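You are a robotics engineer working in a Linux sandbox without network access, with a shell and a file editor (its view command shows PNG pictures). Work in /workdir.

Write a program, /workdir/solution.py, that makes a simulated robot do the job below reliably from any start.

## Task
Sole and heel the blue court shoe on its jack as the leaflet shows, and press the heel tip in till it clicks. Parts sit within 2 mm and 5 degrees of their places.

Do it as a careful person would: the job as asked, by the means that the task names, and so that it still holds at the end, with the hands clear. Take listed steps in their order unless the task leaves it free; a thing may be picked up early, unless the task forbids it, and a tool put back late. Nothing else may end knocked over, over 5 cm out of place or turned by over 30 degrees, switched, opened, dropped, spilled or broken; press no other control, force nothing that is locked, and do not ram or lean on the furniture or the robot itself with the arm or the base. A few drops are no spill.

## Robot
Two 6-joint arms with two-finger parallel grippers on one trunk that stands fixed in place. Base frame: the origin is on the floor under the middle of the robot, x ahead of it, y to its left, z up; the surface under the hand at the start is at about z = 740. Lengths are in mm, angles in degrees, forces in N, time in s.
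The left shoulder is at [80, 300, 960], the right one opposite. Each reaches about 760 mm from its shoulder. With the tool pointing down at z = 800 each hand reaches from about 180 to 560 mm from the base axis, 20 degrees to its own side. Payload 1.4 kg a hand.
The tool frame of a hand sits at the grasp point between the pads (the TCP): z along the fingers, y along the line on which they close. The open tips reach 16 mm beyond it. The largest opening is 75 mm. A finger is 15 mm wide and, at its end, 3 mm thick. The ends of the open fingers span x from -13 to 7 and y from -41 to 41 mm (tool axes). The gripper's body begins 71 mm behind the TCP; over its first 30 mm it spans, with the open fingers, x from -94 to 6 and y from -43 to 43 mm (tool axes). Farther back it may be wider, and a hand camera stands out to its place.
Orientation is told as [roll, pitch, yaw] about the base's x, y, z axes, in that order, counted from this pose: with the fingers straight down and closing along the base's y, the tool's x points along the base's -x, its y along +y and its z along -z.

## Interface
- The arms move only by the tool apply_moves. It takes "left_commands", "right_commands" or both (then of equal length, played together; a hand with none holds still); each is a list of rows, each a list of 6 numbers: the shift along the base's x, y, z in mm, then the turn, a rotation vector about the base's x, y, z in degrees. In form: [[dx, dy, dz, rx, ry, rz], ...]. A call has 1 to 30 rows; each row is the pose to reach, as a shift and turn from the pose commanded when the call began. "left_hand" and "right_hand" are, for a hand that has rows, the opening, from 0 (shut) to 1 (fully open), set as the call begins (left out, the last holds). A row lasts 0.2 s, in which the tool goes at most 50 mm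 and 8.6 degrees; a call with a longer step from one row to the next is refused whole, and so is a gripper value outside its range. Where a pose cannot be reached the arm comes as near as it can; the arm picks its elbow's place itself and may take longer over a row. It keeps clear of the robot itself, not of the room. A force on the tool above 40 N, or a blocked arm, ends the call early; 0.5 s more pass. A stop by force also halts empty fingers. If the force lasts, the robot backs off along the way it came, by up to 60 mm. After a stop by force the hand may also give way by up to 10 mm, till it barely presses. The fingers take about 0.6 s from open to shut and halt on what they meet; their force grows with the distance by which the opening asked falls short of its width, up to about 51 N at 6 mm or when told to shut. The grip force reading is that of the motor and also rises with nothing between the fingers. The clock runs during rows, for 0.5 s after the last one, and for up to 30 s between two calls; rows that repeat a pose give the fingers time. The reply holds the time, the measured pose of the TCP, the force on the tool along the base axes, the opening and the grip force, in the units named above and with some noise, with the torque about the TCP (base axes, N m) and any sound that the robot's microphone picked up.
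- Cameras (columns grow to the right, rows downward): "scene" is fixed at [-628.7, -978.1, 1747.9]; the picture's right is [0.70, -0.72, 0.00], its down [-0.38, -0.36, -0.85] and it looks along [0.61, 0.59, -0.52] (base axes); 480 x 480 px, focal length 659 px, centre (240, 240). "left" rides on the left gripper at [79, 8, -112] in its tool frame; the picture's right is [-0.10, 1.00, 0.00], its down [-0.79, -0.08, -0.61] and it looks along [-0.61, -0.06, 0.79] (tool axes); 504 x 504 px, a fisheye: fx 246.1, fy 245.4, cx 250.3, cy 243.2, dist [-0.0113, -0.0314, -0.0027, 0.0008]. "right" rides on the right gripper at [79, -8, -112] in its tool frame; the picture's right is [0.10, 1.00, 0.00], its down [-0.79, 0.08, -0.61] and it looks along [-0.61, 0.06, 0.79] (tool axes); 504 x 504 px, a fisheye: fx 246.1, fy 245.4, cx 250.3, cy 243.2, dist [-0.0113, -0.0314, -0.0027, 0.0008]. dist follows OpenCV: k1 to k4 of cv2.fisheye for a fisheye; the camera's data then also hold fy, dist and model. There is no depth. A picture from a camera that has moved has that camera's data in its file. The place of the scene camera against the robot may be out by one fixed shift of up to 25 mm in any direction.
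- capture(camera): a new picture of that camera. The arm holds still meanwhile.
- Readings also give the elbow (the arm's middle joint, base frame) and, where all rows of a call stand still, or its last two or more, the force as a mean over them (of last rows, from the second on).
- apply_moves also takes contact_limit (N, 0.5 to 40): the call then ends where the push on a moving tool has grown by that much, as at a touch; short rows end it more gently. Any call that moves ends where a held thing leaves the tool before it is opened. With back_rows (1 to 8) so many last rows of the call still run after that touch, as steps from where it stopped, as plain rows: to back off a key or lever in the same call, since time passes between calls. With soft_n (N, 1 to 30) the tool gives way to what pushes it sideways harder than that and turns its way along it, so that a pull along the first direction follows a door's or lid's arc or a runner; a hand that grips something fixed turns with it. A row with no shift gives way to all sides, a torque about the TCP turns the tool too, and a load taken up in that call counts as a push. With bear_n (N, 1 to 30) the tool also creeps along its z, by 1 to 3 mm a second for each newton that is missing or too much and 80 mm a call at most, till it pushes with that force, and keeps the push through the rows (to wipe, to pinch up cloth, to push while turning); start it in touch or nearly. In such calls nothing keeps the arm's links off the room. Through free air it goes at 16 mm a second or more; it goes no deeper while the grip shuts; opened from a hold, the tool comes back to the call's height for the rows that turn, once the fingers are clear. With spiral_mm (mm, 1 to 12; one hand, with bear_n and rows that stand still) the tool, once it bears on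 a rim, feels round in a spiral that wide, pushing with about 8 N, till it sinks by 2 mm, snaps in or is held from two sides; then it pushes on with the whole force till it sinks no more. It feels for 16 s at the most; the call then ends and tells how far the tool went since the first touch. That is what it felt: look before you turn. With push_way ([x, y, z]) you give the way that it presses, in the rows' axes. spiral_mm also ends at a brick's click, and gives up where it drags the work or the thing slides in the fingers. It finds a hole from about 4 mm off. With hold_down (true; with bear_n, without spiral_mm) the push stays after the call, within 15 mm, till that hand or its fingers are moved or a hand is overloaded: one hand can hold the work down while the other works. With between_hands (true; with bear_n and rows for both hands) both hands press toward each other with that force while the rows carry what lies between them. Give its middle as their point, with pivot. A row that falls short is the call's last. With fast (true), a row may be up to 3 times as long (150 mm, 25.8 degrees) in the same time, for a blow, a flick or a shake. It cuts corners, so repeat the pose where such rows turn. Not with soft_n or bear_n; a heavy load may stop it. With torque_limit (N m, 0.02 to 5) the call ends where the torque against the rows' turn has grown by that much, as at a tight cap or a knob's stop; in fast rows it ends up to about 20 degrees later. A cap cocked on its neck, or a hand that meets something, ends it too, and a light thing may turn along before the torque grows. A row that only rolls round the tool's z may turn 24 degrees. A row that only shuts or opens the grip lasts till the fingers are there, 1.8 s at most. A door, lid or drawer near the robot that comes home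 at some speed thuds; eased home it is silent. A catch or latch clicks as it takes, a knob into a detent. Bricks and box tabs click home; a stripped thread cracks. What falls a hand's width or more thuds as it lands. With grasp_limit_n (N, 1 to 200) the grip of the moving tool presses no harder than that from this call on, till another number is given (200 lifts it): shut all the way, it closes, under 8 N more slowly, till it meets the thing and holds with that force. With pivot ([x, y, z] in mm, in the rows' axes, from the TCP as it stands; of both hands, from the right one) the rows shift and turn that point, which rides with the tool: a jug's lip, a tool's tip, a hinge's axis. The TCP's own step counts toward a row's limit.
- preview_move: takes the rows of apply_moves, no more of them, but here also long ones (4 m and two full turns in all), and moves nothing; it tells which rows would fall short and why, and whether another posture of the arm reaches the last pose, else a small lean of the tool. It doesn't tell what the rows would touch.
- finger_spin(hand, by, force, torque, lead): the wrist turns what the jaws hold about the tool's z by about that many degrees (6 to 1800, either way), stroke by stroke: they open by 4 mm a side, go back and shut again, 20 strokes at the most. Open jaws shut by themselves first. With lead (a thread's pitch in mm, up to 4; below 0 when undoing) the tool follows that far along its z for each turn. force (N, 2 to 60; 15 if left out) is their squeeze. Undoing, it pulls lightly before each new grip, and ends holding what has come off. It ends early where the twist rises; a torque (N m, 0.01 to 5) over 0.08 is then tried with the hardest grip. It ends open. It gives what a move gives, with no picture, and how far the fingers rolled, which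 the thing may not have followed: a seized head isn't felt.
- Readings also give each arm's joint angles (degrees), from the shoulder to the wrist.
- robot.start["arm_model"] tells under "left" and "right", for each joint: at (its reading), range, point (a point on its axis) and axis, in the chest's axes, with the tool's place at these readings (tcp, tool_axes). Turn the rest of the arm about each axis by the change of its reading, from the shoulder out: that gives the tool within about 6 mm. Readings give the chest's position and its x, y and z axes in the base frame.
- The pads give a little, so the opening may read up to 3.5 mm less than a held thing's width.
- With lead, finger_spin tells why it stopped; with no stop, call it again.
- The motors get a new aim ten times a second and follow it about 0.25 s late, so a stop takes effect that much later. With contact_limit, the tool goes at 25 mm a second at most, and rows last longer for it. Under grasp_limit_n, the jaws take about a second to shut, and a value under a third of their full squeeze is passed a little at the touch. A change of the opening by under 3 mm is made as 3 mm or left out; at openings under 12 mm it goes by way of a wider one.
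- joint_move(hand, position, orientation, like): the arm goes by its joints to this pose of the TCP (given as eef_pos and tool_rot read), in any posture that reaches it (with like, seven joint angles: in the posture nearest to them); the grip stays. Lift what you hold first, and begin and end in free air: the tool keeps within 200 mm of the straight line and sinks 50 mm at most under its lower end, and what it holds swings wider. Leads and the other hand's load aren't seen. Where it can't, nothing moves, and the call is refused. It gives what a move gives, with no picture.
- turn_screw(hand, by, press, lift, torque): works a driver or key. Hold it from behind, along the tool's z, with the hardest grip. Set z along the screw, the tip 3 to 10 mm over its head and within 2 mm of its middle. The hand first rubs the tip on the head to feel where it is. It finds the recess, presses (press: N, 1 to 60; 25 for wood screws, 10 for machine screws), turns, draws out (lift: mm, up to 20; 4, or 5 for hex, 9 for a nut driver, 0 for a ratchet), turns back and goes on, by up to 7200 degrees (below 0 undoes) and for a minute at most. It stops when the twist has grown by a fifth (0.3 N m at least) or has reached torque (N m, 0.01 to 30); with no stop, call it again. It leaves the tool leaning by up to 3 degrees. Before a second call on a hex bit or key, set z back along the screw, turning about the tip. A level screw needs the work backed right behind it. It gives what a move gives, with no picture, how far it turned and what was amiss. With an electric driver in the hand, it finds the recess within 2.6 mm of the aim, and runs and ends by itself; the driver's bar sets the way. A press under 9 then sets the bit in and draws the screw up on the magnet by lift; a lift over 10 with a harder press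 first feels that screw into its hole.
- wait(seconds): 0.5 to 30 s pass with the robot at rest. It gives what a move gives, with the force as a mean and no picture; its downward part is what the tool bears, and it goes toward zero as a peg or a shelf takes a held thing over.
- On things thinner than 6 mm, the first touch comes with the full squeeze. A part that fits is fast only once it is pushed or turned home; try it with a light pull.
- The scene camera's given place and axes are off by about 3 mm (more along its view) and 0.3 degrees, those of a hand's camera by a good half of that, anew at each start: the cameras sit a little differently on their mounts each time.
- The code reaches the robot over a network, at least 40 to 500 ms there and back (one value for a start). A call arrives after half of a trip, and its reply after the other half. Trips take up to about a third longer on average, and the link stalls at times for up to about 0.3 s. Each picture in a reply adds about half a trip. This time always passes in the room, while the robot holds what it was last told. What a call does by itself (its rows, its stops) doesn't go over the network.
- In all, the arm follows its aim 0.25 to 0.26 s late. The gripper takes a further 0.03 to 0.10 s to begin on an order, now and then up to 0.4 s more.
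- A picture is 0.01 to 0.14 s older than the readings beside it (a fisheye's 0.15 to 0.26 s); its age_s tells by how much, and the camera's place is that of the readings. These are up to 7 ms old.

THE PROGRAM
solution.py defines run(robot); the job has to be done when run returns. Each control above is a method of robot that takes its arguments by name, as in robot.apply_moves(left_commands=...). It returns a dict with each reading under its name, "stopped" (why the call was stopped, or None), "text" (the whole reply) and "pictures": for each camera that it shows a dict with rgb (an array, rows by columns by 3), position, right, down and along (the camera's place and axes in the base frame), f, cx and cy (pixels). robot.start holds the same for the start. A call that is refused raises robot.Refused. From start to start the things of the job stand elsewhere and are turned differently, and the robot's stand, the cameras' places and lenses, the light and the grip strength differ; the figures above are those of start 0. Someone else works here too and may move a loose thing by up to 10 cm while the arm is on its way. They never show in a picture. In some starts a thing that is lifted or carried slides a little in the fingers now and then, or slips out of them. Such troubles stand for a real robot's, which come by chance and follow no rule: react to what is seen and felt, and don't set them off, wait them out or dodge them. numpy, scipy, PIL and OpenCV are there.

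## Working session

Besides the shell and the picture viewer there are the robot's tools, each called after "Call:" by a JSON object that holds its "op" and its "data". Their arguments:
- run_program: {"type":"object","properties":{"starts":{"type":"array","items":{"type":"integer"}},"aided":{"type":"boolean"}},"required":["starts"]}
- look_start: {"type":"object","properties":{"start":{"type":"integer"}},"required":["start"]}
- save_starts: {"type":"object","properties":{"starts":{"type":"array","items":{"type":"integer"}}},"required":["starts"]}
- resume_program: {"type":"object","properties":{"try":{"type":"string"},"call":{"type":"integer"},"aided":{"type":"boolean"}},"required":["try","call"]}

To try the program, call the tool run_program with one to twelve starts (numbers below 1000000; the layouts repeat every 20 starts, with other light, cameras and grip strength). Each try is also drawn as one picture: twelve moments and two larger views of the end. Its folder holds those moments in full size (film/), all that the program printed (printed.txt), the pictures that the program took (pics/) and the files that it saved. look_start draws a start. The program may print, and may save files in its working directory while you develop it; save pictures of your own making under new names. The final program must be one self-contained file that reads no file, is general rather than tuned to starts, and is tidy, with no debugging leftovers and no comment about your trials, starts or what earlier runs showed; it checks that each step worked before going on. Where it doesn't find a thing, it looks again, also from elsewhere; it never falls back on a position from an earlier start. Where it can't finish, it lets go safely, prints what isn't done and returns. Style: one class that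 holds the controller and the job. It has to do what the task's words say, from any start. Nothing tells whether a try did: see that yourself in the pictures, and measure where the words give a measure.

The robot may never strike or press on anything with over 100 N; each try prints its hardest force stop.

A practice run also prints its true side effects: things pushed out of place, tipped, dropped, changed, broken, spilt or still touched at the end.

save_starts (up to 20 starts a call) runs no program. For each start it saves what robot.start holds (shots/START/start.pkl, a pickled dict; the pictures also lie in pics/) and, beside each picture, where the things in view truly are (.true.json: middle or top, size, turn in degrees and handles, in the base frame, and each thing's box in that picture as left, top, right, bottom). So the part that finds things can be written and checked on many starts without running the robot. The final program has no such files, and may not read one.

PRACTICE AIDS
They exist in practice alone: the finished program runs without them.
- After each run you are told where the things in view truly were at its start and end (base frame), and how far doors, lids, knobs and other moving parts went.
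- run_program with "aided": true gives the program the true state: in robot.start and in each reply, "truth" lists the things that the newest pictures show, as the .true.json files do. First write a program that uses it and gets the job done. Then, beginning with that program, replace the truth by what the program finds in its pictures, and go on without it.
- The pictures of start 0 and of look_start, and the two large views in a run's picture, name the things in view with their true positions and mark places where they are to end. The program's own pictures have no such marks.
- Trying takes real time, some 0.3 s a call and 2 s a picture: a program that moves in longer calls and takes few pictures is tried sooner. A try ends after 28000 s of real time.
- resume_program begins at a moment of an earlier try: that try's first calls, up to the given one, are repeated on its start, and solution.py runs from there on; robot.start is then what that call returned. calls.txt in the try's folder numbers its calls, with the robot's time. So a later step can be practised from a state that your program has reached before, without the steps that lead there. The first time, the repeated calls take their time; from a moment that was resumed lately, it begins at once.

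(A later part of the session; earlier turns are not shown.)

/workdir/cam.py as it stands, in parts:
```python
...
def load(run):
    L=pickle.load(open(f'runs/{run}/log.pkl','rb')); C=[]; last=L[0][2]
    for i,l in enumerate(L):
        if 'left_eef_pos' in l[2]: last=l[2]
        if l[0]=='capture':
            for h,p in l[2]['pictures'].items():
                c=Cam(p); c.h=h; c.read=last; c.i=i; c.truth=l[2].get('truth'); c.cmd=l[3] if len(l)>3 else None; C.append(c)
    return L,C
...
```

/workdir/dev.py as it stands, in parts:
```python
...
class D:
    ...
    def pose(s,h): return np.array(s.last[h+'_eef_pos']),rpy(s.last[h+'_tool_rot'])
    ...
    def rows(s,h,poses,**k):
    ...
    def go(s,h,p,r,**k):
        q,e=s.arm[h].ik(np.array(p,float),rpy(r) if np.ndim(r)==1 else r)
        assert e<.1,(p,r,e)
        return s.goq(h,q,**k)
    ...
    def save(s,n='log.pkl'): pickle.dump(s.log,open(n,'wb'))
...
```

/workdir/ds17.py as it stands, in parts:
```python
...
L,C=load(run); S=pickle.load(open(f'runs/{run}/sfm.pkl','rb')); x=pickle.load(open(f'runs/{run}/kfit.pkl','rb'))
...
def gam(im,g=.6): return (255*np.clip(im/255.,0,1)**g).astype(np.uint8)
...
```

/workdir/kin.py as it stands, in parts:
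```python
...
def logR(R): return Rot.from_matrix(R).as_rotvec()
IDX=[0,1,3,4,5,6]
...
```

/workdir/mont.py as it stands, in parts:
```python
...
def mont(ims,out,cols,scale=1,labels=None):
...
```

```bash
cd /workdir; cat solution.py; cat runs/007_start17/printed.txt | head -120
```

```text
import sys; sys.path.insert(0,'/workdir')
from dev import *
np.set_printoptions(suppress=True,precision=2,linewidth=200)
def run(robot):
    d=D(robot); d.shoe=(425,21); h='right'; a=d.arm[h]
    def q(): return a.ik(*d.pose(h),d.q[h])[0]
    def show(t): print(t,d.last['clock'],d.pose(h)[0]-d.cmd[h][0],np.degrees(q()-d.q[h]),d.last[h+'_wrist_force'])
    d.go(h,[470,-30,950],[0,-30,0]); show('moved')
    for i in range(4): d.call('wait',seconds=.5); show('wait')
    q0=d.q[h].copy()
    for sg,n in ((1,10),(-1,20),(1,6)):
        for i in range(n):
            d.rows(h,[a.fk(d.q[h]+np.radians(.1*sg)*np.array([.4,1,1,1,1,1]))]); print(sg,np.degrees(d.q[h]-q0)[1].round(2),np.degrees(q()-q0),d.last[h+'_wrist_force'])
    for sg in (1,-1,1,-1):
        d.rows(h,[a.fk(q0+np.radians(sg*3))]*3)
        amp=np.radians([.4,1.2,1.2,.6,.6,.6])
        d.rows(h,[a.fk(q0+sg*amp*k) for k in (-1,-1,.8,.8,-.65,-.65,.5,.5,-.35,-.35,.2,.2,0)]); show('dither')
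    for sg in (1,-1,1,-1):
        d.rows(h,[a.fk(q0+np.radians(sg*3))]*3)
        d.rows(h,[a.fk(q0+np.radians(sg*3*k)) for k in np.linspace(1,0,8)]); show('slow')
        d.call('wait',seconds=2); show('wait')
    d.save()
moved 4.7 [-4.79 -4.8  -3.49] [-0.09 -1.46  3.04 -1.35 -0.02 -0.45] [-2.2, -1.8, -0.3]
wait 5.9 [-4.69 -4.8  -3.49] [-0.1  -1.44  3.01 -1.34 -0.02 -0.45] [-1.2, -1.2, -0.6]
wait 7.2 [-4.69 -4.7  -3.39] [-0.12 -1.49  3.07 -1.41 -0.11 -0.49] [-1.7, -1.6, -0.6]
wait 8.5 [-4.69 -4.7  -3.39] [-0.12 -1.49  3.07 -1.41 -0.11 -0.49] [-2.4, -1.0, -1.5]
wait 9.8 [-4.59 -4.6  -3.39] [-0.12 -1.45  3.01 -1.39 -0.11 -0.49] [-1.8, -0.8, -2.0]
1 0.1 [-0.08 -1.48  3.08 -1.62 -0.03 -0.43] [0.3, 0.5, 0.6]
1 0.2 [-0.04 -1.39  3.04 -1.6   0.25 -0.11] [0.2, -0.1, 0.9]
1 0.3 [-0.05 -1.39  3.23 -1.74  0.15 -0.18] [0.7, 0.7, 0.5]
1 0.4 [ 0.07 -1.    3.13 -1.19  0.47  0.25] [-0.6, -0.2, -0.5]
1 0.5 [ 0.1  -1.    3.13 -1.21  0.44  0.36] [1.5, 1.2, 1.0]
1 0.59 [ 0.09 -0.99  3.5  -1.47  0.43  0.3 ] [2.6, 1.7, 1.0]
1 0.69 [ 0.29 -0.77  3.6  -1.24  1.04  0.64] [-2.1, -1.6, 0.2]
1 0.79 [ 0.22 -0.53  3.34 -0.92  0.93  0.67] [-0.1, 0.3, 0.3]
1 0.89 [ 0.23 -0.57  3.59 -1.1   0.98  0.6 ] [-1.8, -1.6, 0.1]
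1 0.99 [ 0.38 -0.02  3.22 -0.3   1.28  1.19] [-1.1, -1.9, -0.4]
-1 0.89 [ 0.35 -0.06  3.29 -0.48  1.24  1.12] [-1.7, -1.6, -1.1]
-1 0.79 [ 0.34 -0.04  3.17 -0.39  1.25  0.94] [-1.7, -0.7, -0.2]
-1 0.69 [ 0.4  -0.05  3.2  -0.53  1.24  0.95] [-3.4, -2.9, -0.7]
-1 0.59 [ 0.17 -0.05  2.92 -0.99  1.09  0.71] [-1.8, -1.2, 0.0]
-1 0.49 [ 0.25 -0.1   2.98 -0.92  1.03  0.71] [-1.7, -1.7, -1.8]
-1 0.39 [ 0.21 -0.12  2.96 -0.93  0.8   0.49] [-1.2, -1.0, -0.6]
-1 0.29 [ 0.31 -0.01  2.79 -0.89  0.93  0.65] [-1.0, -1.8, -0.8]
-1 0.19 [ 0.19 -0.06  2.83 -1.35  0.79  0.59] [0.0, 0.4, 0.2]
-1 0.09 [ 0.13 -0.1   2.9  -1.98  0.47  0.27] [2.1, 1.5, 1.0]
-1 -0.02 [ 0.14 -0.08  2.88 -1.83  0.5   0.32] [-1.0, -0.3, 1.0]
-1 -0.12 [ 0.06 -0.23  2.65 -1.73  0.28 -0.  ] [0.4, 0.7, 0.0]
-1 -0.22 [ 0.06 -0.23  2.63 -1.71  0.28 -0.  ] [-0.4, 0.6, -0.4]
-1 -0.32 [ 0.05 -0.26  2.13 -1.76  0.15 -0.01] [2.3, 3.5, 1.2]
-1 -0.42 [ 0.06 -0.32  1.99 -1.71  0.12 -0.05] [-1.1, -1.2, -0.4]
-1 -0.52 [-0.   -0.32  1.94 -1.88 -0.2  -0.42] [-0.4, 0.7, -0.7]
-1 -0.62 [ 0.07 -0.46  1.95 -2.16 -0.08 -0.4 ] [0.4, -0.1, -1.2]
-1 -0.72 [-0.03 -0.51  1.63 -2.02 -0.24 -0.39] [-1.0, -0.7, -1.7]
-1 -0.82 [-0.04 -0.89  1.77 -2.53 -0.26 -0.45] [1.3, 1.7, 1.9]
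-1 -0.92 [-0.19 -1.04  1.62 -2.64 -0.7  -0.87] [2.7, 2.9, 0.8]
-1 -1.02 [-0.19 -1.04  1.59 -2.62 -0.7  -0.87] [1.0, 0.5, -1.2]
1 -0.92 [-0.21 -1.03  1.54 -2.58 -0.71 -0.89] [1.4, 2.6, -0.1]
1 -0.82 [-0.1  -1.12  1.76 -2.62 -0.4  -0.85] [-0.8, 1.4, 0.2]
1 -0.73 [-0.1  -1.13  1.74 -2.22 -0.38 -0.58] [-1.3, 0.6, -0.3]
1 -0.63 [-0.07 -1.14  1.73 -2.19 -0.37 -0.54] [0.9, 1.2, 0.6]
1 -0.53 [-0.08 -1.1   1.93 -2.2  -0.39 -0.48] [-1.0, 0.7, -0.2]
1 -0.43 [ 0.03 -1.23  2.56 -2.15 -0.31 -0.56] [-2.3, -2.3, -0.4]
Traceback (most recent call last):
  File "solution.py", line 15, in run
    d.rows(h,[a.fk(q0+np.radians(sg*3))]*3)
    ~~~~~~^^^^^^^^^^^^^^^^^^^^^^^^^^^^^^^^^
  File "/workdir/dev.py", line 46, in rows
    o=s.call('apply_moves',**{h+'_commands':rows},**k)
  File "/workdir/dev.py", line 24, in call
    o=getattr(s.r,name)(**k); s.log.append((name,k,o,dict(s.cmd)))
Refused: row 1 steps farther than a row can; nothing moved
```

View /workdir/start0/pics/000_scene.png

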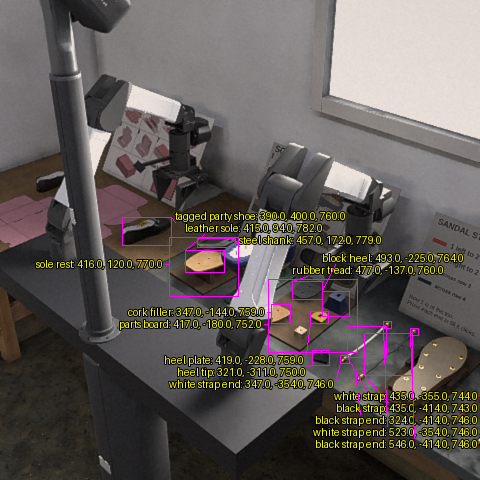

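```bash
cd /workdir; cat ba2.py; cat fingerfit.py; cat fake.py; cat mont.py; cat shots/17/pics/000_scene.true.json | head -c 3500; python3 -c "
import pickle
s=pickle.load(open('shots/17/start.pkl','rb'))
print(s['arm_model']); print(s['text']); print(s.keys())"
```

```text
import os,sys; os.environ['OMP_NUM_THREADS']='1'; os.environ['OPENBLAS_NUM_THREADS']='1'
from cam import *
import scipy.sparse as sp
np.set_printoptions(suppress=True,precision=2,linewidth=200)
run='004_start17'
L,C=load(run); S=pickle.load(open(f'runs/{run}/sfm.pkl','rb'))
arms={h:Arm(L[0][2]['arm_model'][h]) for h in ('left','right')}
Rs,ts,X,ci,pi,U,SZ=[S[k].copy() for k in ('Rs','ts','X','ci','pi','U','SZ')]; n=len(C); nP=len(X)
def grav(a,q):
    p,R,P,A=a.fk(q,True)
    com=[((P[1]+P[2])/2,1.4,1),((P[2]+P[3])/2,1.0,2),(P[4],.5,3),(p+R@[-44,0,-110],1.0,5)]
    return np.array([sum(np.cross(c-P[j],[0,0,-9.81*m])@A[j] for c,m,k in com if k>=j) for j in range(6)])/1000
prev={h:None for h in arms}
for c in C:
    a=arms[c.h]; q=np.radians(np.array(c.read[c.h+'_joint angles'])[IDX]); pr,Rr=np.array(c.read[c.h+'_eef_pos']),rpy(c.read[c.h+'_tool_rot'])
    c.q=a.ik(pr,Rr,q)[0]; p,R=a.fk(c.q); c.mt=R.T@(c.t-p); c.mR=R.T@c.R; c.g=grav(a,c.q)
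    c.dq=np.zeros(6) if prev[c.h] is None else np.sign(c.q-prev[c.h]); prev[c.h]=c.q
NK=40
SIG=np.r_[[2.]*6,[.3,.1,.1,.5,1,1],[.2]*6,[2]*3,[.2]*3,[float(sys.argv[1])]*3,[float(sys.argv[1])/8]*3,[float(sys.argv[2])]*6,[float(sys.argv[3])]*4]
def model(c,k):
    q=c.q+np.radians(k[:6]+k[6:12]*c.g+k[12:18]*c.dq+k[30:36]*(c.q-[.4,.5,1.5,.6,1.6,.5]))
    p,R=arms[c.h].fk(q); t=p+R@(c.mt+k[18:21]); Rc=R@rod(np.radians(k[21:24]))@c.mR
    G=rod(np.radians(k[27:30])); o=arms[c.h].pt[0]
    return G@(t-o)+o+k[24:27],G@Rc
K=np.zeros((2,NK)); hi=np.array([c.h=='right' for c in C]).astype(int)
def skew(v):
    z=0*v[:,0]; return np.stack([np.stack([z,-v[:,2],v[:,1]],1),np.stack([v[:,2],z,-v[:,0]],1),np.stack([-v[:,1],v[:,0],z],1)],1)
N=6*n+2*NK; c0=C[0]
def pj(Xc):
    u=c0.projc(Xc); k=K[hi[ci],36:]; m=(u-c0.c)/246
    return u+k[:,:2]+m*(k[:,2:3]+k[:,3:4]*(m*m).sum(1,keepdims=True))*2,m
for it in range(22):
    sc=.6
    D=X[pi]-ts[ci]; Xc=np.einsum('ni,nij->nj',D,Rs[ci]); u,m=pj(Xc); r=u-U; e=np.linalg.norm(r,axis=1)
    Jc=np.stack([(c0.projc(Xc+d*1e-3)-c0.projc(Xc))/1e-3 for d in np.eye(3)],-1); JX=np.einsum('nkj,nij->nki',Jc,Rs[ci]); JR=JX@skew(D)
    w=(Xc[:,2]>20)/(1+(e/sc)**2)**(1 if it<12 else 1.5)/np.maximum(1,SZ/4)/.3**2*(e<4)
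    Ji=np.concatenate([np.tile(np.eye(2),(len(ci),1,1)),2*m[:,:,None],2*(m*(m*m).sum(1,keepdims=True))[:,:,None]],2)
    Jv=np.concatenate([-JX,JR,Ji,JX],2)*np.sqrt(w)[:,None,None]
    cols=np.concatenate([ci[:,None]*6+np.arange(6),6*n+hi[ci][:,None]*NK+36+np.arange(4),N+pi[:,None]*3+np.arange(3)],1)
    J=sp.coo_matrix((Jv.ravel(),(np.repeat(np.arange(2*len(ci)),13),np.repeat(cols,2,0).ravel())),shape=(2*len(ci),N+3*nP)).tocsr()
    H=(J.T@J).tocsc(); g=-J.T@(r*np.sqrt(w)[:,None]).ravel(); Hcc=H[:N,:N].toarray(); Hcp=H[:N,N:]
    Wp=np.r_[[1/.3]*3,[1/np.radians(.06)]*3]; RES=[]
    for i,c in enumerate(C):
        k=K[hi[i]]; t,R=model(c,k); rr=np.r_[ts[i]-t,logR(Rs[i]@R.T)]; Jk=np.zeros((6,N)); Jk[:,6*i:6*i+6]=np.eye(6); RES.append(rr)
        for j in range(36):
            k2=k.copy(); k2[j]+=1e-3; t2,R2=model(c,k2); M=R2@R.T; Jk[:,6*n+hi[i]*NK+j]=-np.r_[t2-t,M[2,1],M[0,2],M[1,0]]/1e-3
        Jk*=Wp[:,None]; Hcc+=Jk.T@Jk; g[:N]-=Jk.T@(rr*Wp)
    Hcc[6*n:,6*n:]+=np.diag(np.tile(SIG**-2.,2)); g[6*n:N]-=(K/SIG**2).ravel()
    Hp=np.zeros((nP,3,3)); np.add.at(Hp,pi,np.einsum('nki,nkj->nij',Jv[:,:,10:],Jv[:,:,10:])); Hi=sp.block_diag(list(np.linalg.inv(Hp+1e-4*np.eye(3)))).tocsr()
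    A=Hcc-(Hcp@Hi@Hcp.T).toarray(); dc=np.linalg.solve(A,g[:N]-Hcp@(Hi@g[N:])); dp=Hi@(g[N:]-Hcp.T@dc)
    K+=dc[6*n:].reshape(2,NK); d=dc[:6*n].reshape(n,6); ts+=d[:,:3]; Rs=np.array([rod(a)@b for a,b in zip(d[:,3:],Rs)]); X+=dp.reshape(-1,3)
print('med',np.median(e),'pose res',np.std(RES,0)*[1,1,1,57.3,57.3,57.3])
sd=np.sqrt(np.diag(np.linalg.inv(A)))[6*n:].reshape(2,NK)
for k in list(K)+[sd[0]]: print('off',k[:6],'comp',k[6:12],'back',k[12:18],'\n  mount',k[18:24],'base',k[24:30],'gain',k[30:36],'intr',k[36:])
pickle.dump(dict(Rs=Rs,ts=ts,X=X,K=K,e=e),open(f'runs/{run}/ba2.pkl','wb'))
from cam import *
from core import *
import offfit; from offfit import visible
from mont import mont
np.set_printoptions(suppress=True,precision=2,linewidth=200)
m=np.zeros((504,504),np.uint8); m[:296]=255; m[252:,265:304]=0; offfit.HM=m
def fingers(F,opening):
    P=[]
    for sg in (1,-1):
        R=np.array([[[f[1],f[3],f[0]],[f[1],f[4],f[0]],[f[2],f[5],f[0]],[f[2],f[6],f[0]]] for f in F])
        R[...,1]=sg*(R[...,1]+opening/2)
        P.append(loft(R if sg>0 else R[:,::-1]))
    return mesh(P)
# z, x near, x far, y inner near, y outer near, y outer far, y inner far
F=np.array([[-58,6.5,-68,4,20,20,0],[-13,6.5,-30,.5,7,7,0],[16,6.5,-4.5,0,2.6,2.6,0]],float)
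sets=[]
def tocam(c,read,h):
    p,R=np.array(read[h+'_eef_pos']),rpy(read[h+'_tool_rot']); c.t=R.T@(c.t-p); c.R=R.T@c.R; c.op=read[h+'_opening']; c.G=gradients(c.rgb); c.h=h; return c
for s in range(20):
    d=pickle.load(open(f'shots/{s}/start.pkl','rb'))
    for h in ('left','right'): sets.append([tocam(Cam(d['pictures'][h]),d,h)])
for h in ('left','right'):
    print(h,np.mean([s[0].t for s in sets if s[0].h==h],0),np.std([s[0].t for s in sets if s[0].h==h],0)); mR=np.mean([s[0].R for s in sets if s[0].h==h],0); print(mR.T.round(4).tolist(),np.std([s[0].R for s in sets if s[0].h==h],0).max())
    U,_,V=np.linalg.svd(mR); 
    for s in sets:
        if s[0].h==h: s[0].t=np.array([79,8 if h=='left' else -8,-112.]); s[0].R=U@V
L,C=load('005_start17'); sets.append([tocam(c,c.read,'right') for c in C[:4]])
for c in sets[-1]: c.t=sets[1][0].t.copy(); c.R=sets[1][0].R.copy()
I=(np.zeros(3),np.eye(3)); X=np.zeros((len(sets),6)); F0=F.copy()
for sg in (4,3,3,2,2,1.5,1.5,1,1,1,1,1):
    N=F.size+6*len(sets); H=np.zeros((N,N)); g=np.zeros(N); st=[]
    cache={}
    for j,S in enumerate(sets):
        a=F.size+6*j+np.arange(6); pw=np.r_[[1/1.5**2]*3,[1/.003**2]*3]; H[a,a]+=pw; g[a]-=pw*X[j]
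        for c in S:
            key=round(c.op,1)
            if key not in cache:
                M=fingers(F,key); cache[key]=M,np.array([(fingers(F+1e-6*e.reshape(F.shape),key).P-M.P)/1e-6 for e in np.eye(F.size)])
            M,dP=cache[key]; i,u,n,w,sil=visible(c,M,I,[]); lo,hi=neighbours(u,n)
            s,q=match_edges(c.G,u,n,sg,(lo/2,hi/2) if sg<1.6 else None); w=w*q/(1+(s/(sg*.7))**2)**2*np.where(sil,1,.1)*(5 if len(S)>1 else 1); st.append(s[(q>.3)&sil])
            D=M.P[i]-c.t; Xc=D@c.R; J=np.stack([((c.projc(Xc+1e-3*e)-u)*n).sum(1)/1e-3 for e in np.eye(3)],1)@c.R.T
            JJ=np.c_[-J,-np.cross(D,J),np.einsum('pnj,nj->np',dP[:,i],J)]; cols=np.r_[a,np.arange(F.size)]
            H[np.ix_(cols,cols)]+=JJ.T@(JJ*w[:,None]); g[cols]+=JJ.T@(w*s)
    pw=np.full(F.shape,.5); pw[:,5]=100; pw[0,0]=100; pw[:,2]=3; pw=pw.ravel(); a=np.arange(F.size); H[a,a]+=pw; g[a]-=pw*(F-F0).ravel()
    d=np.linalg.solve(H,g); F+=d[:F.size].reshape(F.shape); dx=d[F.size:].reshape(-1,6); X+=dx
    for S,x in zip(sets,dx):
        for c in S: c.t=c.t+x[:3]; c.R=rod(x[3:])@c.R
    print(sg,np.median(np.abs(np.concatenate(st))).round(2),end='; ')
print();print(F.round(1).tolist()); print(X[0:40:2].mean(0),X[1:40:2].mean(0),X[:40].std(0)*[1,1,1,57,57,57]); print(X[34:36],X[-1])
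ims=[]
for c in (sets[0][0],sets[7][0],sets[-1][0],sets[-1][2]):
    M=fingers(F,c.op); i,u,n,w,sil=visible(c,M,I,[])
    im=cv2.resize((255*(c.rgb[195:310,130:370]/255.)**.55).astype(np.uint8),None,fx=3,fy=3,interpolation=cv2.INTER_CUBIC)
    for x,y in ((u-[130,195])*3+1).round().astype(int): cv2.circle(im,(x,y),1,(255,0,0),-1)
    ims.append(im)
mont(ims,'v/a.png',2)
import pickle,sys,os
class Fake:
    def __init__(s,n): s.start=pickle.load(open(f'/workdir/shots/{n}/start.pkl','rb'))
    def __getattr__(s,k): return lambda **kw:s.start
sys.path.insert(0,'/workdir'); import solution; r=Fake(sys.argv[1]); os.chdir('/tmp'); solution.run(r)
import cv2,numpy as np
def mont(ims,out,cols,scale=1,labels=None):
    ims=[cv2.imread(f) if isinstance(f,str) else np.ascontiguousarray(f[...,::-1]) for f in ims]
    ims=[cv2.resize(i,None,fx=scale,fy=scale,interpolation=cv2.INTER_CUBIC if scale>1 else cv2.INTER_AREA) for i in ims]
    w=max(i.shape[1] for i in ims);h=max(i.shape[0] for i in ims)
    rows=(len(ims)+cols-1)//cols
    M=np.zeros((h*rows,w*cols,3),np.uint8)
    for k,i in enumerate(ims):
        if labels is not None: cv2.putText(i,str(labels[k]),(3,16),0,.55,(0,255,255),2)
        M[(k//cols)*h:(k//cols)*h+i.shape[0],(k%cols)*w:(k%cols)*w+i.shape[1]]=i
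    cv2.imwrite(out,M)
{"time_s": 0.0, "things": [{"name": "steel shank", "centre": [458.0, 230.0, 779.0], "size": [131.0, 25.0, 39.0], "yaw": 173.0, "tilt": 0, "foot_top_z": [760.0, 799.0], "box": [91, 253, 105, 319]}, {"name": "leather sole", "centre": [409.0, 157.0, 782.0], "size": [237.0, 84.0, 44.0], "yaw": 173.0, "tilt": 0, "foot_top_z": [760.0, 804.0], "box": [118, 240, 171, 369]}, {"name": "cork filler", "centre": [357.0, -98.0, 759.0], "size": [69.0, 58.0, 2.0], "yaw": -180.0, "tilt": 0, "foot_top_z": [758.0, 760.0], "box": [279, 276, 314, 317]}, {"name": "rubber tread", "centre": [487.0, -98.0, 760.0], "size": [73.0, 59.0, 4.0], "yaw": -180.0, "tilt": 0, "foot_top_z": [758.0, 761.0], "box": [260, 211, 294, 250]}, {"name": "block heel", "centre": [499.0, -186.0, 764.0], "size": [56.0, 56.0, 32.0], "yaw": 180.0, "tilt": 0, "foot_top_z": [748.0, 780.0], "box": [307, 199, 341, 233]}, {"name": "heel plate", "centre": [424.0, -186.0, 759.0], "size": [35.0, 36.0, 3.0], "yaw": 180.0, "tilt": 0, "foot_top_z": [758.0, 761.0], "box": [326, 240, 348, 261]}, {"name": "heel tip", "centre": [532.0, -268.0, 748.0], "size": [35.0, 35.0, 20.0], "yaw": -42.0, "tilt": 34, "foot_top_z": [730.0, 767.0], "box": [350, 181, 370, 196]}, {"name": "white strap", "centre": [435.0, -305.0, 744.0], "corners": [[360.0, -304.0, 746.0], [360.0, -304.0, 746.0], [510.0, -304.0, 746.0], [510.0, -304.0, 746.0]], "top_z": 746.0, "box": [379, 197, 411, 269]}, {"name": "white strap end", "centre": [347.0, -304.0, 746.0], "size": [12.0, 12.0, 26.0], "yaw": -90.0, "tilt": 90, "foot_top_z": [739.0, 753.0], "box": [407, 269, 416, 283]}, {"name": "black strap", "centre": [435.0, -364.0, 743.0], "corners": [[337.0, -364.0, 746.0], [337.0, -364.0, 746.0], [533.0, -364.0, 746.0], [533.0, -364.0, 746.0]], "top_z":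 746.0, "box": [405, 180, 447, 273]}, {"name": "black strap end", "centre": [324.0, -364.0, 746.0], "size": [12.0, 12.0, 26.0], "yaw": -90.0, "tilt": 90, "foot_top_z": [739.0, 753.0], "box": [444, 272, 453, 287]}, {"name": "sole rest", "centre": [412.0, 182.0, 770.0], "size": [240.0, 140.0, 60.0], "yaw": 173.0, "tilt": 0, "foot_top_z": [740.0, 800.0], "box": [87, 242, 180, 385]}, {"name": "white strap end", "centre": [523.0, -304.0, 746.0], "size": [12.0, 12.0, 26.0], "yaw": -90.0, "tilt": 90, "foot_top_z": [739.0, 753.0], "box": [374, 186, 383, 199]}, {"name": "tagged party shoe", "centre": [390.0, 450.0, 760.0], "size": [167.0, 60.0, 40.0], "yaw": -2.0, "tilt": 0, "foot_top_z": [740.0, 780.0]}, {"name": "black strap end", "centre": [546.0, -364.0, 746.0], "size": [12.0, 12.0, 26.0], "yaw": -90.0, "tilt": 90, "foot_top_z": [739.0, 753.0], "box": [400, 174, 407, 182]}, {"name": "cork sandal sole", "centre": [435.0, -469.0, 760.0], "size": [246.0, 90.0, 24.0], "yaw": 0.0, "tilt": 0, "foot_top_z": [748.0, 772.0], "box": [455, 150, 480, 243]}]}{'left': {'at': [-0.27, 26.67, 0.0, 93.03, 59.88, 90.39, -0.27], 'range': [[-148.0, 173.0], [-88.0, 118.0], [0.0, 0.0], [2.0, 175.0], [-88.0, 88.0], [2.0, 178.0], [-118.0, 118.0]], 'point': [[60.0, 300.0, -40.9], [80.0, 300.1, 0.0], [80.0, 300.1, 0.0], [198.5, 300.6, 235.9], [441.0, 301.8, 166.6], [481.1, 302.0, 92.9], [441.8, 302.1, 57.3]], 'axis': [[0.0, 0.0, -1.0], [-0.0048, 1.0, 0.0], [0.0, 0.0, 0.0], [-0.0048, 1.0, 0.0], [-0.0048, 1.0, 0.0], [1.0, 0.0048, 0.0073], [-0.0073, -0.0069, 1.0]], 'slides': [False, False, False, False, False, False, False], 'tcp': [398.8, 303.0, -74.0], 'tool_axes': [[-1.0, -0.0001, -0.0073], [-0.0002, 1.0, 0.0069], [0.0073, 0.0069, -1.0]]}, 'right': {'at': [-0.21, 26.76, 0.0, 93.27, 59.83, 90.24, -0.22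], 'range': [[-148.0, 173.0], [-88.0, 118.0], [0.0, 0.0], [2.0, 175.0], [-88.0, 88.0], [2.0, 178.0], [-118.0, 118.0]], 'point': [[60.0, -300.0, -40.9], [80.0, -300.0, 0.0], [80.0, -300.0, 0.0], [198.9, -300.5, 235.7], [441.0, -301.4, 165.0], [480.7, -301.5, 91.1], [441.3, -301.6, 55.7]], 'axis': [[0.0, 0.0, 1.0], [0.0037, 1.0, 0.0], [0.0, 0.0, 0.0], [0.0037, 1.0, 0.0], [0.0037, 1.0, 0.0], [-1.0, 0.0037, -0.0024], [0.0024, -0.0042, -1.0]], 'slides': [False, False, False, False, False, False, False], 'tcp': [397.6, -302.1, -75.4], 'tool_axes': [[-1.0, -0.0002, -0.0024], [-0.0002, 1.0, -0.0042], [0.0024, -0.0042, -1.0]]}}
clock: 0.0
left_eef_pos: [398.8, 303.1, 885.9]
left_tool_rot: [0.4, -0.4, 0.0]
left_wrist_force: [-0.4, -0.5, -0.1]
left_ft_torque: [0.03, 0.03, 0.01]
left_opening: 74.9
left_finger_force: 0.1
left_joint angles: [-0.3, 26.7, 0.0, 93.0, 59.9, 90.4, -0.3]
left_elbow: [199.0, 301.0, 1195.9]
right_eef_pos: [397.5, -302.1, 884.5]
right_tool_rot: [-0.2, -0.1, 0.0]
right_wrist_force: [-0.5, -0.7, -0.7]
right_ft_torque: [0.01, 0.02, 0.0]
right_opening: 74.9
right_finger_force: 0.1
right_joint angles: [-0.2, 26.8, 0.0, 93.3, 59.8, 90.2, -0.2]
right_elbow: [199.1, -300.0, 1195.9]
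chest position: [-0.1, -0.0, 959.9]
chest axes: [[1.0, 0.0, 0.0], [0.0, 1.0, 0.0], [0.0, 0.0, 1.0]]
dict_keys(['stopped', 'text', 'clock', 'left_eef_pos', 'left_tool_rot', 'left_wrist_force', 'left_ft_torque', 'left_opening', 'left_finger_force', 'left_joint angles', 'left_elbow', 'right_eef_pos', 'right_tool_rot', 'right_wrist_force', 'right_ft_torque', 'right_opening', 'right_finger_force', 'right_joint angles', 'right_elbow', 'chest position', 'chest axes', 'pictures', 'arm_model'])
```

```bash
cd /workdir; cat > /tmp/m.py <<'E'
import sys; sys.path.insert(0,'/workdir')
from ds17 import *
print(len(C))
mont([gam(C[i].rgb,.7) for i in (1,8,22,29,62,67)],'v/a.png',3,1,[1,8,22,29,62,67])
E
python3 /tmp/m.py; python3 - <<'E'
import json,glob
for s in range(20):
    T={}
    for c in ('scene','left','right'):
        for t in json.load(open(f'/workdir/shots/{s}/pics/000_{c}.true.json'))['things']: T[t['name']]=t
    o=f'{s:2d} '
    for n in ('blue court shoe','leather sole','steel shank','cork filler','rubber tread','heel plate','block heel','heel tip'):
        t=[v for k,v in T.items() if n in k]
        o+=n.split()[-1][:4]+(' %d,%d,%d y%d t%d| '%(*t[0]['centre'],t[0]['yaw'],t[0]['tilt']) if t else ' - | ')
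    print(o)
E
```

```text
74
 0 shoe - | sole 415,94,782 y178 t0| shan 457,172,779 y178 t0| fill 347,-144,759 y-177 t0| trea 477,-137,760 y-177 t0| plat 419,-228,759 y-177 t0| heel 493,-225,764 y-177 t0| tip 321,-311,750 y-155 t180| 
 1 shoe - | sole 369,97,782 y177 t0| shan 412,174,779 y177 t0| fill 301,-170,759 y175 t0| trea 431,-180,760 y175 t0| plat 361,-263,759 y175 t0| heel 435,-269,764 y175 t0| tip 248,-245,755 y-47 t59| 
 2 shoe - | sole 464,224,782 y-177 t0| shan 500,305,779 y-177 t0| fill 389,-41,759 y179 t0| trea 519,-42,760 y179 t0| plat 455,-129,759 y179 t0| heel 571,-199,756 y7 t0| tip 326,-113,748 y78 t44| 
 3 shoe - | sole 411,52,782 y-176 t0| shan 444,133,779 y-176 t0| fill 341,-178,759 y177 t0| trea 471,-185,760 y177 t0| plat 404,-269,759 y177 t0| heel 483,-356,756 y-128 t0| tip 350,-267,757 y152 t35| 
 4 shoe - | sole 504,215,782 y-179 t0| shan 542,294,779 y-179 t0| fill 454,-49,759 y-179 t0| trea 584,-47,760 y-179 t0| plat 523,-136,759 y-179 t0| heel 399,-215,756 y-2 t0| tip 557,-231,748 y-108 t34| 
 5 shoe - | sole 365,101,782 y175 t0| shan 411,176,779 y175 t0| fill 297,-139,759 y179 t0| trea 427,-142,760 y179 t0| plat 362,-229,759 y179 t0| heel 437,-231,764 y179 t0| tip 255,-231,756 y87 t34| 
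 6 shoe - | sole 520,192,782 y-176 t0| shan 553,273,779 y-176 t0| fill 452,-28,759 y176 t0| trea 582,-36,760 y176 t0| plat 513,-120,759 y176 t0| heel 463,-206,756 y54 t0| tip 560,-213,748 y70 t34| 
 7 shoe - | sole 463,116,782 y177 t0| shan 507,192,779 y177 t0| fill 407,-148,759 y-180 t0| trea 537,-148,760 y-180 t0| plat 474,-236,759 y-180 t0| heel 554,-312,756 y166 t0| tip 560,-247,756 y-175 t34| 
 8 shoe - | sole 410,111,782 y-179 t0| shan 448,190,779 y-179 t0| fill 357,-148,759 y180 t0| trea 487,-148,760 y180 t0| plat 424,-236,759 y180 t0| heel 448,-319,756 y97 t0| tip 362,-310,750 y6 t180| 
 9 shoe - | sole 423,244,782 y-178 t0| shan 459,324,779 y-178 t0| fill 357,2,759 y-180 t0| trea 487,2,760 y-180 t0| plat 424,-86,759 y-180 t0| heel 367,-151,756 y-99 t0| tip 325,-61,757 y8 t36| 
10 shoe - | sole 366,117,782 y-175 t0| shan 397,199,779 y-175 t0| fill 307,-148,759 y180 t0| trea 437,-148,760 y180 t0| plat 374,-236,759 y180 t0| heel 310,-305,756 y-1 t0| tip 323,-223,757 y-96 t35| 
11 shoe - | sole 473,181,782 y-180 t0| shan 512,260,779 y-180 t0| fill 396,-93,759 y180 t0| trea 526,-94,760 y180 t0| plat 462,-182,759 y180 t0| heel 534,-232,761 y143 t10| tip 393,-228,749 y19 t26| 
12 shoe - | sole 368,159,782 y-180 t0| shan 408,238,779 y-180 t0| fill 301,-84,759 y-177 t0| trea 431,-78,760 y-177 t0| plat 373,-169,759 y-177 t0| heel 447,-165,764 y-177 t0| tip 416,-281,748 y3 t34| 
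13 shoe - | sole 425,145,782 y180 t0| shan 465,223,779 y180 t0| fill 357,-98,759 y180 t0| trea 487,-98,760 y180 t0| plat 424,-186,759 y-180 t0| heel 488,-251,756 y13 t0| tip 345,-268,748 y11 t34| 
14 shoe - | sole 416,248,782 y-171 t0| shan 443,331,779 y-171 t0| fill 355,21,759 y178 t0| trea 484,16,760 y178 t0| plat 419,-70,759 y178 t0| heel 435,-158,756 y84 t0| tip 360,-107,750 y121 t12| 
15 shoe - | sole 475,245,782 y180 t0| shan 515,323,779 y180 t0| fill 384,14,759 y-179 t0| trea 514,17,760 y-179 t0| plat 453,-72,759 y-179 t0| heel 528,-71,764 y-179 t0| tip 462,-154,748 y99 t34| 
16 shoe - | sole 412,147,782 y178 t0| shan 454,225,779 y178 t0| fill 357,-98,759 y-180 t0| trea 487,-98,760 y-180 t0| plat 424,-186,759 y-180 t0| heel 500,-243,760 y137 t9| tip 390,-241,748 y4 t34| 
17 shoe - | sole 409,157,782 y173 t0| shan 458,230,779 y173 t0| fill 357,-98,759 y-180 t0| trea 487,-98,760 y-180 t0| plat 424,-186,759 y180 t0| heel 499,-186,764 y180 t0| tip 532,-268,748 y-42 t34| 
18 shoe - | sole 517,120,782 y-178 t0| shan 554,200,779 y-178 t0| fill 448,-134,759 y-178 t0| trea 578,-130,760 y-178 t0| plat 518,-220,759 y-178 t0| heel 606,-294,756 y66 t0| tip 446,-331,748 y-91 t34| 
19 shoe - | sole 359,115,782 y176 t0| shan 405,190,779 y176 t0| fill 299,-129,759 y176 t0| trea 429,-137,760 y176 t0| plat 361,-221,759 y176 t0| heel 435,-226,764 y176 t0| tip 332,-314,748 y-70 t34| 
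```

View /workdir/v/a.png

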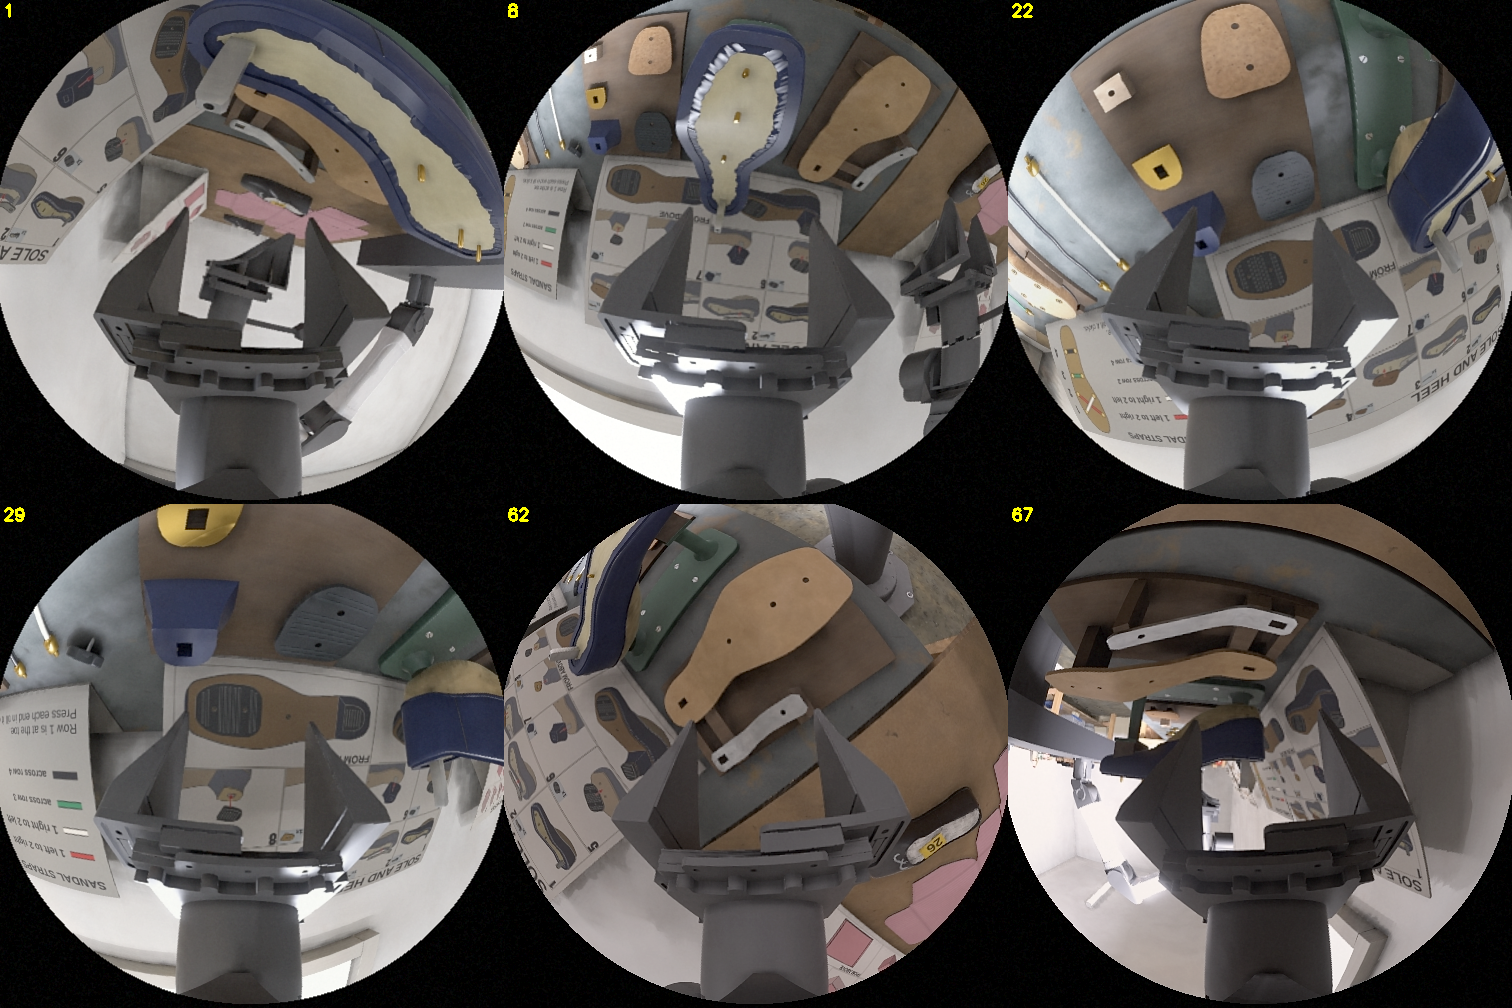

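```bash
cd /workdir; cat > solution.py <<'E'
import sys; sys.path.insert(0,'/workdir')
from dev import *
np.set_printoptions(suppress=True,precision=2,linewidth=200)
def run(robot):
    d=D(robot); d.shoe=(425,21); h='right'; a=d.arm[h]
    def show(t):
        p,R=d.pose(h); print(t,(d.cmd[h][0]-p0),(p-r0),np.degrees(logR(R@Rr.T)),np.array(d.last[h+'_joint angles'])[IDX])
    def to(v,n=1,**k): d.rows(h,[(p0+np.array(v,float),Ra)]*n,**k)
    d.go(h,[470,-30,950],[0,-25,0]); p0,Ra=d.cmd[h]; r0,Rr=d.pose(h); print(r0-p0)
    for i in range(5): to([0,0,0]); show('zero')
    for ax in range(3):
        for s in list(range(1,7))+list(range(5,-5,-1))+[-3,-2,-1,0]:
            to(np.eye(3)[ax]*s*.7); show('xyz'[ax])
    d.save()
E
python3 fake.py 17 | tail -2
```

```text
z [ 0.   0.  -0.7] [0. 0. 0.] [0. 0. 0.] [-0.2 26.8 93.3 59.8 90.2 -0.2]
z [0. 0. 0.] [0. 0. 0.] [0. 0. 0.] [-0.2 26.8 93.3 59.8 90.2 -0.2]
```

Call:
{"op": "run_program", "data": {"starts": [17], "aided": true}}

```text
start 17: the program ran to its end; ended at 69 s after 66 calls; force stops 0; side effects: none; picture: runs/008_start17/film.png
truly, at the start (base frame, mm): steel shank middle [458.0, 230.0, 779.0], turned 173.0 degrees; leather sole middle [409.0, 157.0, 782.0], turned 173.0 degrees; cork filler middle [357.0, -98.0, 759.0], turned -180.0 degrees; rubber tread middle [487.0, -98.0, 760.0], turned -180.0 degrees; block heel middle [499.0, -186.0, 764.0], turned 180.0 degrees; heel plate middle [424.0, -186.0, 759.0], turned 180.0 degrees; heel tip middle [532.0, -268.0, 748.0], turned -42.0 degrees; white strap middle [435.0, -305.0, 744.0]; white strap end middle [347.0, -304.0, 746.0], turned -90.0 degrees; black strap middle [435.0, -364.0, 743.0]; black strap end middle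 [324.0, -364.0, 746.0], turned -90.0 degrees; sole rest middle [412.0, 182.0, 770.0], turned 173.0 degrees; white strap end middle [523.0, -304.0, 746.0], turned -90.0 degrees; tagged party shoe middle [390.0, 450.0, 760.0], turned -2.0 degrees; black strap end middle [546.0, -364.0, 746.0], turned -90.0 degrees; cork sandal sole middle [435.0, -469.0, 760.0], turned 0.0 degrees
truly, at the end (base frame, mm): steel shank middle [458.0, 230.0, 779.0], turned 173.0 degrees; leather sole middle [409.0, 157.0, 782.0], turned 173.0 degrees; cork filler middle [357.0, -98.0, 759.0], turned -180.0 degrees; rubber tread middle [487.0, -98.0, 760.0], turned -180.0 degrees; block heel middle [499.0, -186.0, 764.0], turned 180.0 degrees; heel plate middle [424.0, -186.0, 759.0], turned 180.0 degrees; heel tip middle [532.0, -268.0, 748.0], turned -42.0 degrees; unsoled court shoe middle [425.0, 21.0, 830.0], turned -180.0 degrees; sole rest middle [412.0, 182.0, 770.0], turned 173.0 degrees; tagged party shoe middle [390.0, 450.0, 760.0], turned -2.0 degrees; leaflet middle [647.0, 5.0, 873.0], turned -90.0 degrees; parts board middle [425.0, -138.0, 752.0], turned -90.0 degrees; pink shoe box right lid wing middle [399.0, 564.0, 741.0], turned to 0.0 degrees (shut 90.0, open 0.0); pink shoe box right inner wall middle [198.0, 476.0, 741.0], turned to 0.0 degrees (shut 90.0, open 0.0); pink shoe box right back ear middle [297.0, 549.0, 741.0], turned to 0.0 degrees (shut 90.0, open 0.0); pink shoe box right wall top middle [198.0, 510.0, 741.0], turned to 0.0 degrees (shut 90.0, open 0.0)
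truly, parts that move: pink shoe box right lid wing turns from 90 (shut) to 0 (open) degrees: 0 at the start, 0 to 0 on the way, 0 at the end; pink shoe box right inner wall turns from 90 (shut) to 0 (open) degrees: 0 at the start, 0 to 0 on the way, 0 at the end; pink shoe box right back ear turns from 90 (shut) to 0 (open) degrees: 0 at the start, 0 to 0 on the way, 0 at the end; pink shoe box right wall top turns from 90 (shut) to 0 (open) degrees: 0 at the start, 0 to 0 on the way, 0 at the end
104.1  32.9]
y [ 0.  -1.4  0. ] [ 1.   2.6 -5.6] [-0.45  0.6  -0.01] [ 35.4  39.   61.1  59.7 104.1  32.9]
y [ 0.  -2.1  0. ] [ 0.3  1.5 -7.1] [-0.54  0.8   0.05] [ 35.4  39.   61.5  59.6 104.1  32.9]
y [ 0.  -2.8  0. ] [ 0.5  1.4 -7.2] [-0.54  0.8   0.05] [ 35.4  39.   61.5  59.5 104.1  32.9]
y [ 0.  -2.1  0. ] [ 0.5  1.3 -7.1] [-0.54  0.8   0.05] [ 35.4  39.   61.5  59.5 104.1  32.9]
y [ 0.  -1.4  0. ] [ 0.5  1.5 -7.2] [-0.54  0.8   0.05] [ 35.4  39.   61.5  59.5 104.1  32.9]
y [ 0.  -0.7  0. ] [ 0.5  1.5 -7.1] [-0.54  0.8   0.05] [ 35.4  39.   61.5  59.5 104.1  32.9]
y [0. 0. 0.] [ 0.3  1.8 -7.1] [-0.54  0.8   0.05] [ 35.4  39.   61.4  59.5 104.1  32.9]
z [0.  0.  0.7] [ 1.1  2.5 -5.7] [-0.45  0.6   0.09] [ 35.5  39.   61.2  59.6 104.1  32.9]
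z [0.  0.  1.4] [ 1.   2.7 -5.6] [-0.45  0.6   0.09] [ 35.5  39.   61.2  59.6 104.1  32.9]
z [0.  0.  2.1] [ 1.2  2.6 -4.1] [-0.36  0.5   0.03] [ 35.4  39.   60.8  59.9 104.1  32.9]
z [0.  0.  2.8] [ 1.1  2.8 -3.6] [-0.36  0.5   0.13] [ 35.5  39.   60.7  60.  104.1  32.9]
z [0.  0.  3.5] [ 1.3  3.1 -2.8] [-0.36  0.5   0.13] [ 35.5  39.   60.5  60.1 104.1  32.9]
z [0.  0.  4.2] [ 1.3  3.1 -1.7] [-0.36  0.4   0.13] [ 35.5  39.   60.2  60.3 104.1  32.9]
z [0.  0.  3.5] [ 1.3  3.1 -1.6] [-0.27  0.4   0.17] [ 35.5  39.   60.2  60.3 104.1  32.9]
z [0.  0.  2.8] [ 1.3  3.2 -1.6] [-0.27  0.4   0.17] [ 35.5  39.   60.2  60.3 104.1  32.9]
z [0.  0.  2.1] [ 1.3  3.3 -1.6] [-0.27  0.4   0.17] [ 35.5  39.   60.2  60.3 104.1  32.9]
z [0.  0.  1.4] [ 1.3  3.3 -1.6] [-0.27  0.4   0.17] [ 35.5  39.   60.3  60.2 104.1  32.9]
z [0.  0.  0.7] [ 1.3  3.3 -1.6] [-0.27  0.4   0.17] [ 35.5  39.   60.3  60.2 104.1  32.9]
z [0. 0. 0.] [ 1.6  3.2 -2.5] [-0.27  0.3   0.07] [ 35.5  39.   60.5  59.9 104.1  32.9]
z [ 0.   0.  -0.7] [ 1.3  3.7 -3. ] [-0.27  0.3   0.17] [ 35.5  39.   60.6  59.8 104.1  32.9]
z [ 0.   0.  -1.4] [ 1.7  3.4 -3.7] [-0.27  0.4   0.07] [ 35.5  39.   60.8  59.7 104.1  32.9]
z [ 0.   0.  -2.1] [ 0.6  2.8 -6.3] [-0.45  0.6   0.09] [ 35.5  39.   61.4  59.4 104.1  32.9]
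z [ 0.   0.  -2.8] [ 0.8  3.  -6.3] [-0.45  0.5   0.09] [ 35.5  39.   61.4  59.3 104.1  32.9]
z [ 0.   0.  -2.1] [ 0.8  3.  -6.4] [-0.45  0.5   0.09] [ 35.5  39.   61.4  59.3 104.1  32.9]
z [ 0.   0.  -1.4] [ 1.   2.6 -6.5] [-0.45  0.6   0.09] [ 35.5  39.   61.4  59.3 104.1  32.9]
z [ 0.   0.  -0.7] [ 0.9  2.8 -6.3] [-0.45  0.5   0.09] [ 35.5  39.   61.4  59.3 104.1  32.9]
z [0. 0. 0.] [ 0.9  2.8 -6.3] [-0.45  0.5   0.09] [ 35.5  39.   61.4  59.3 104.1  32.9]
```

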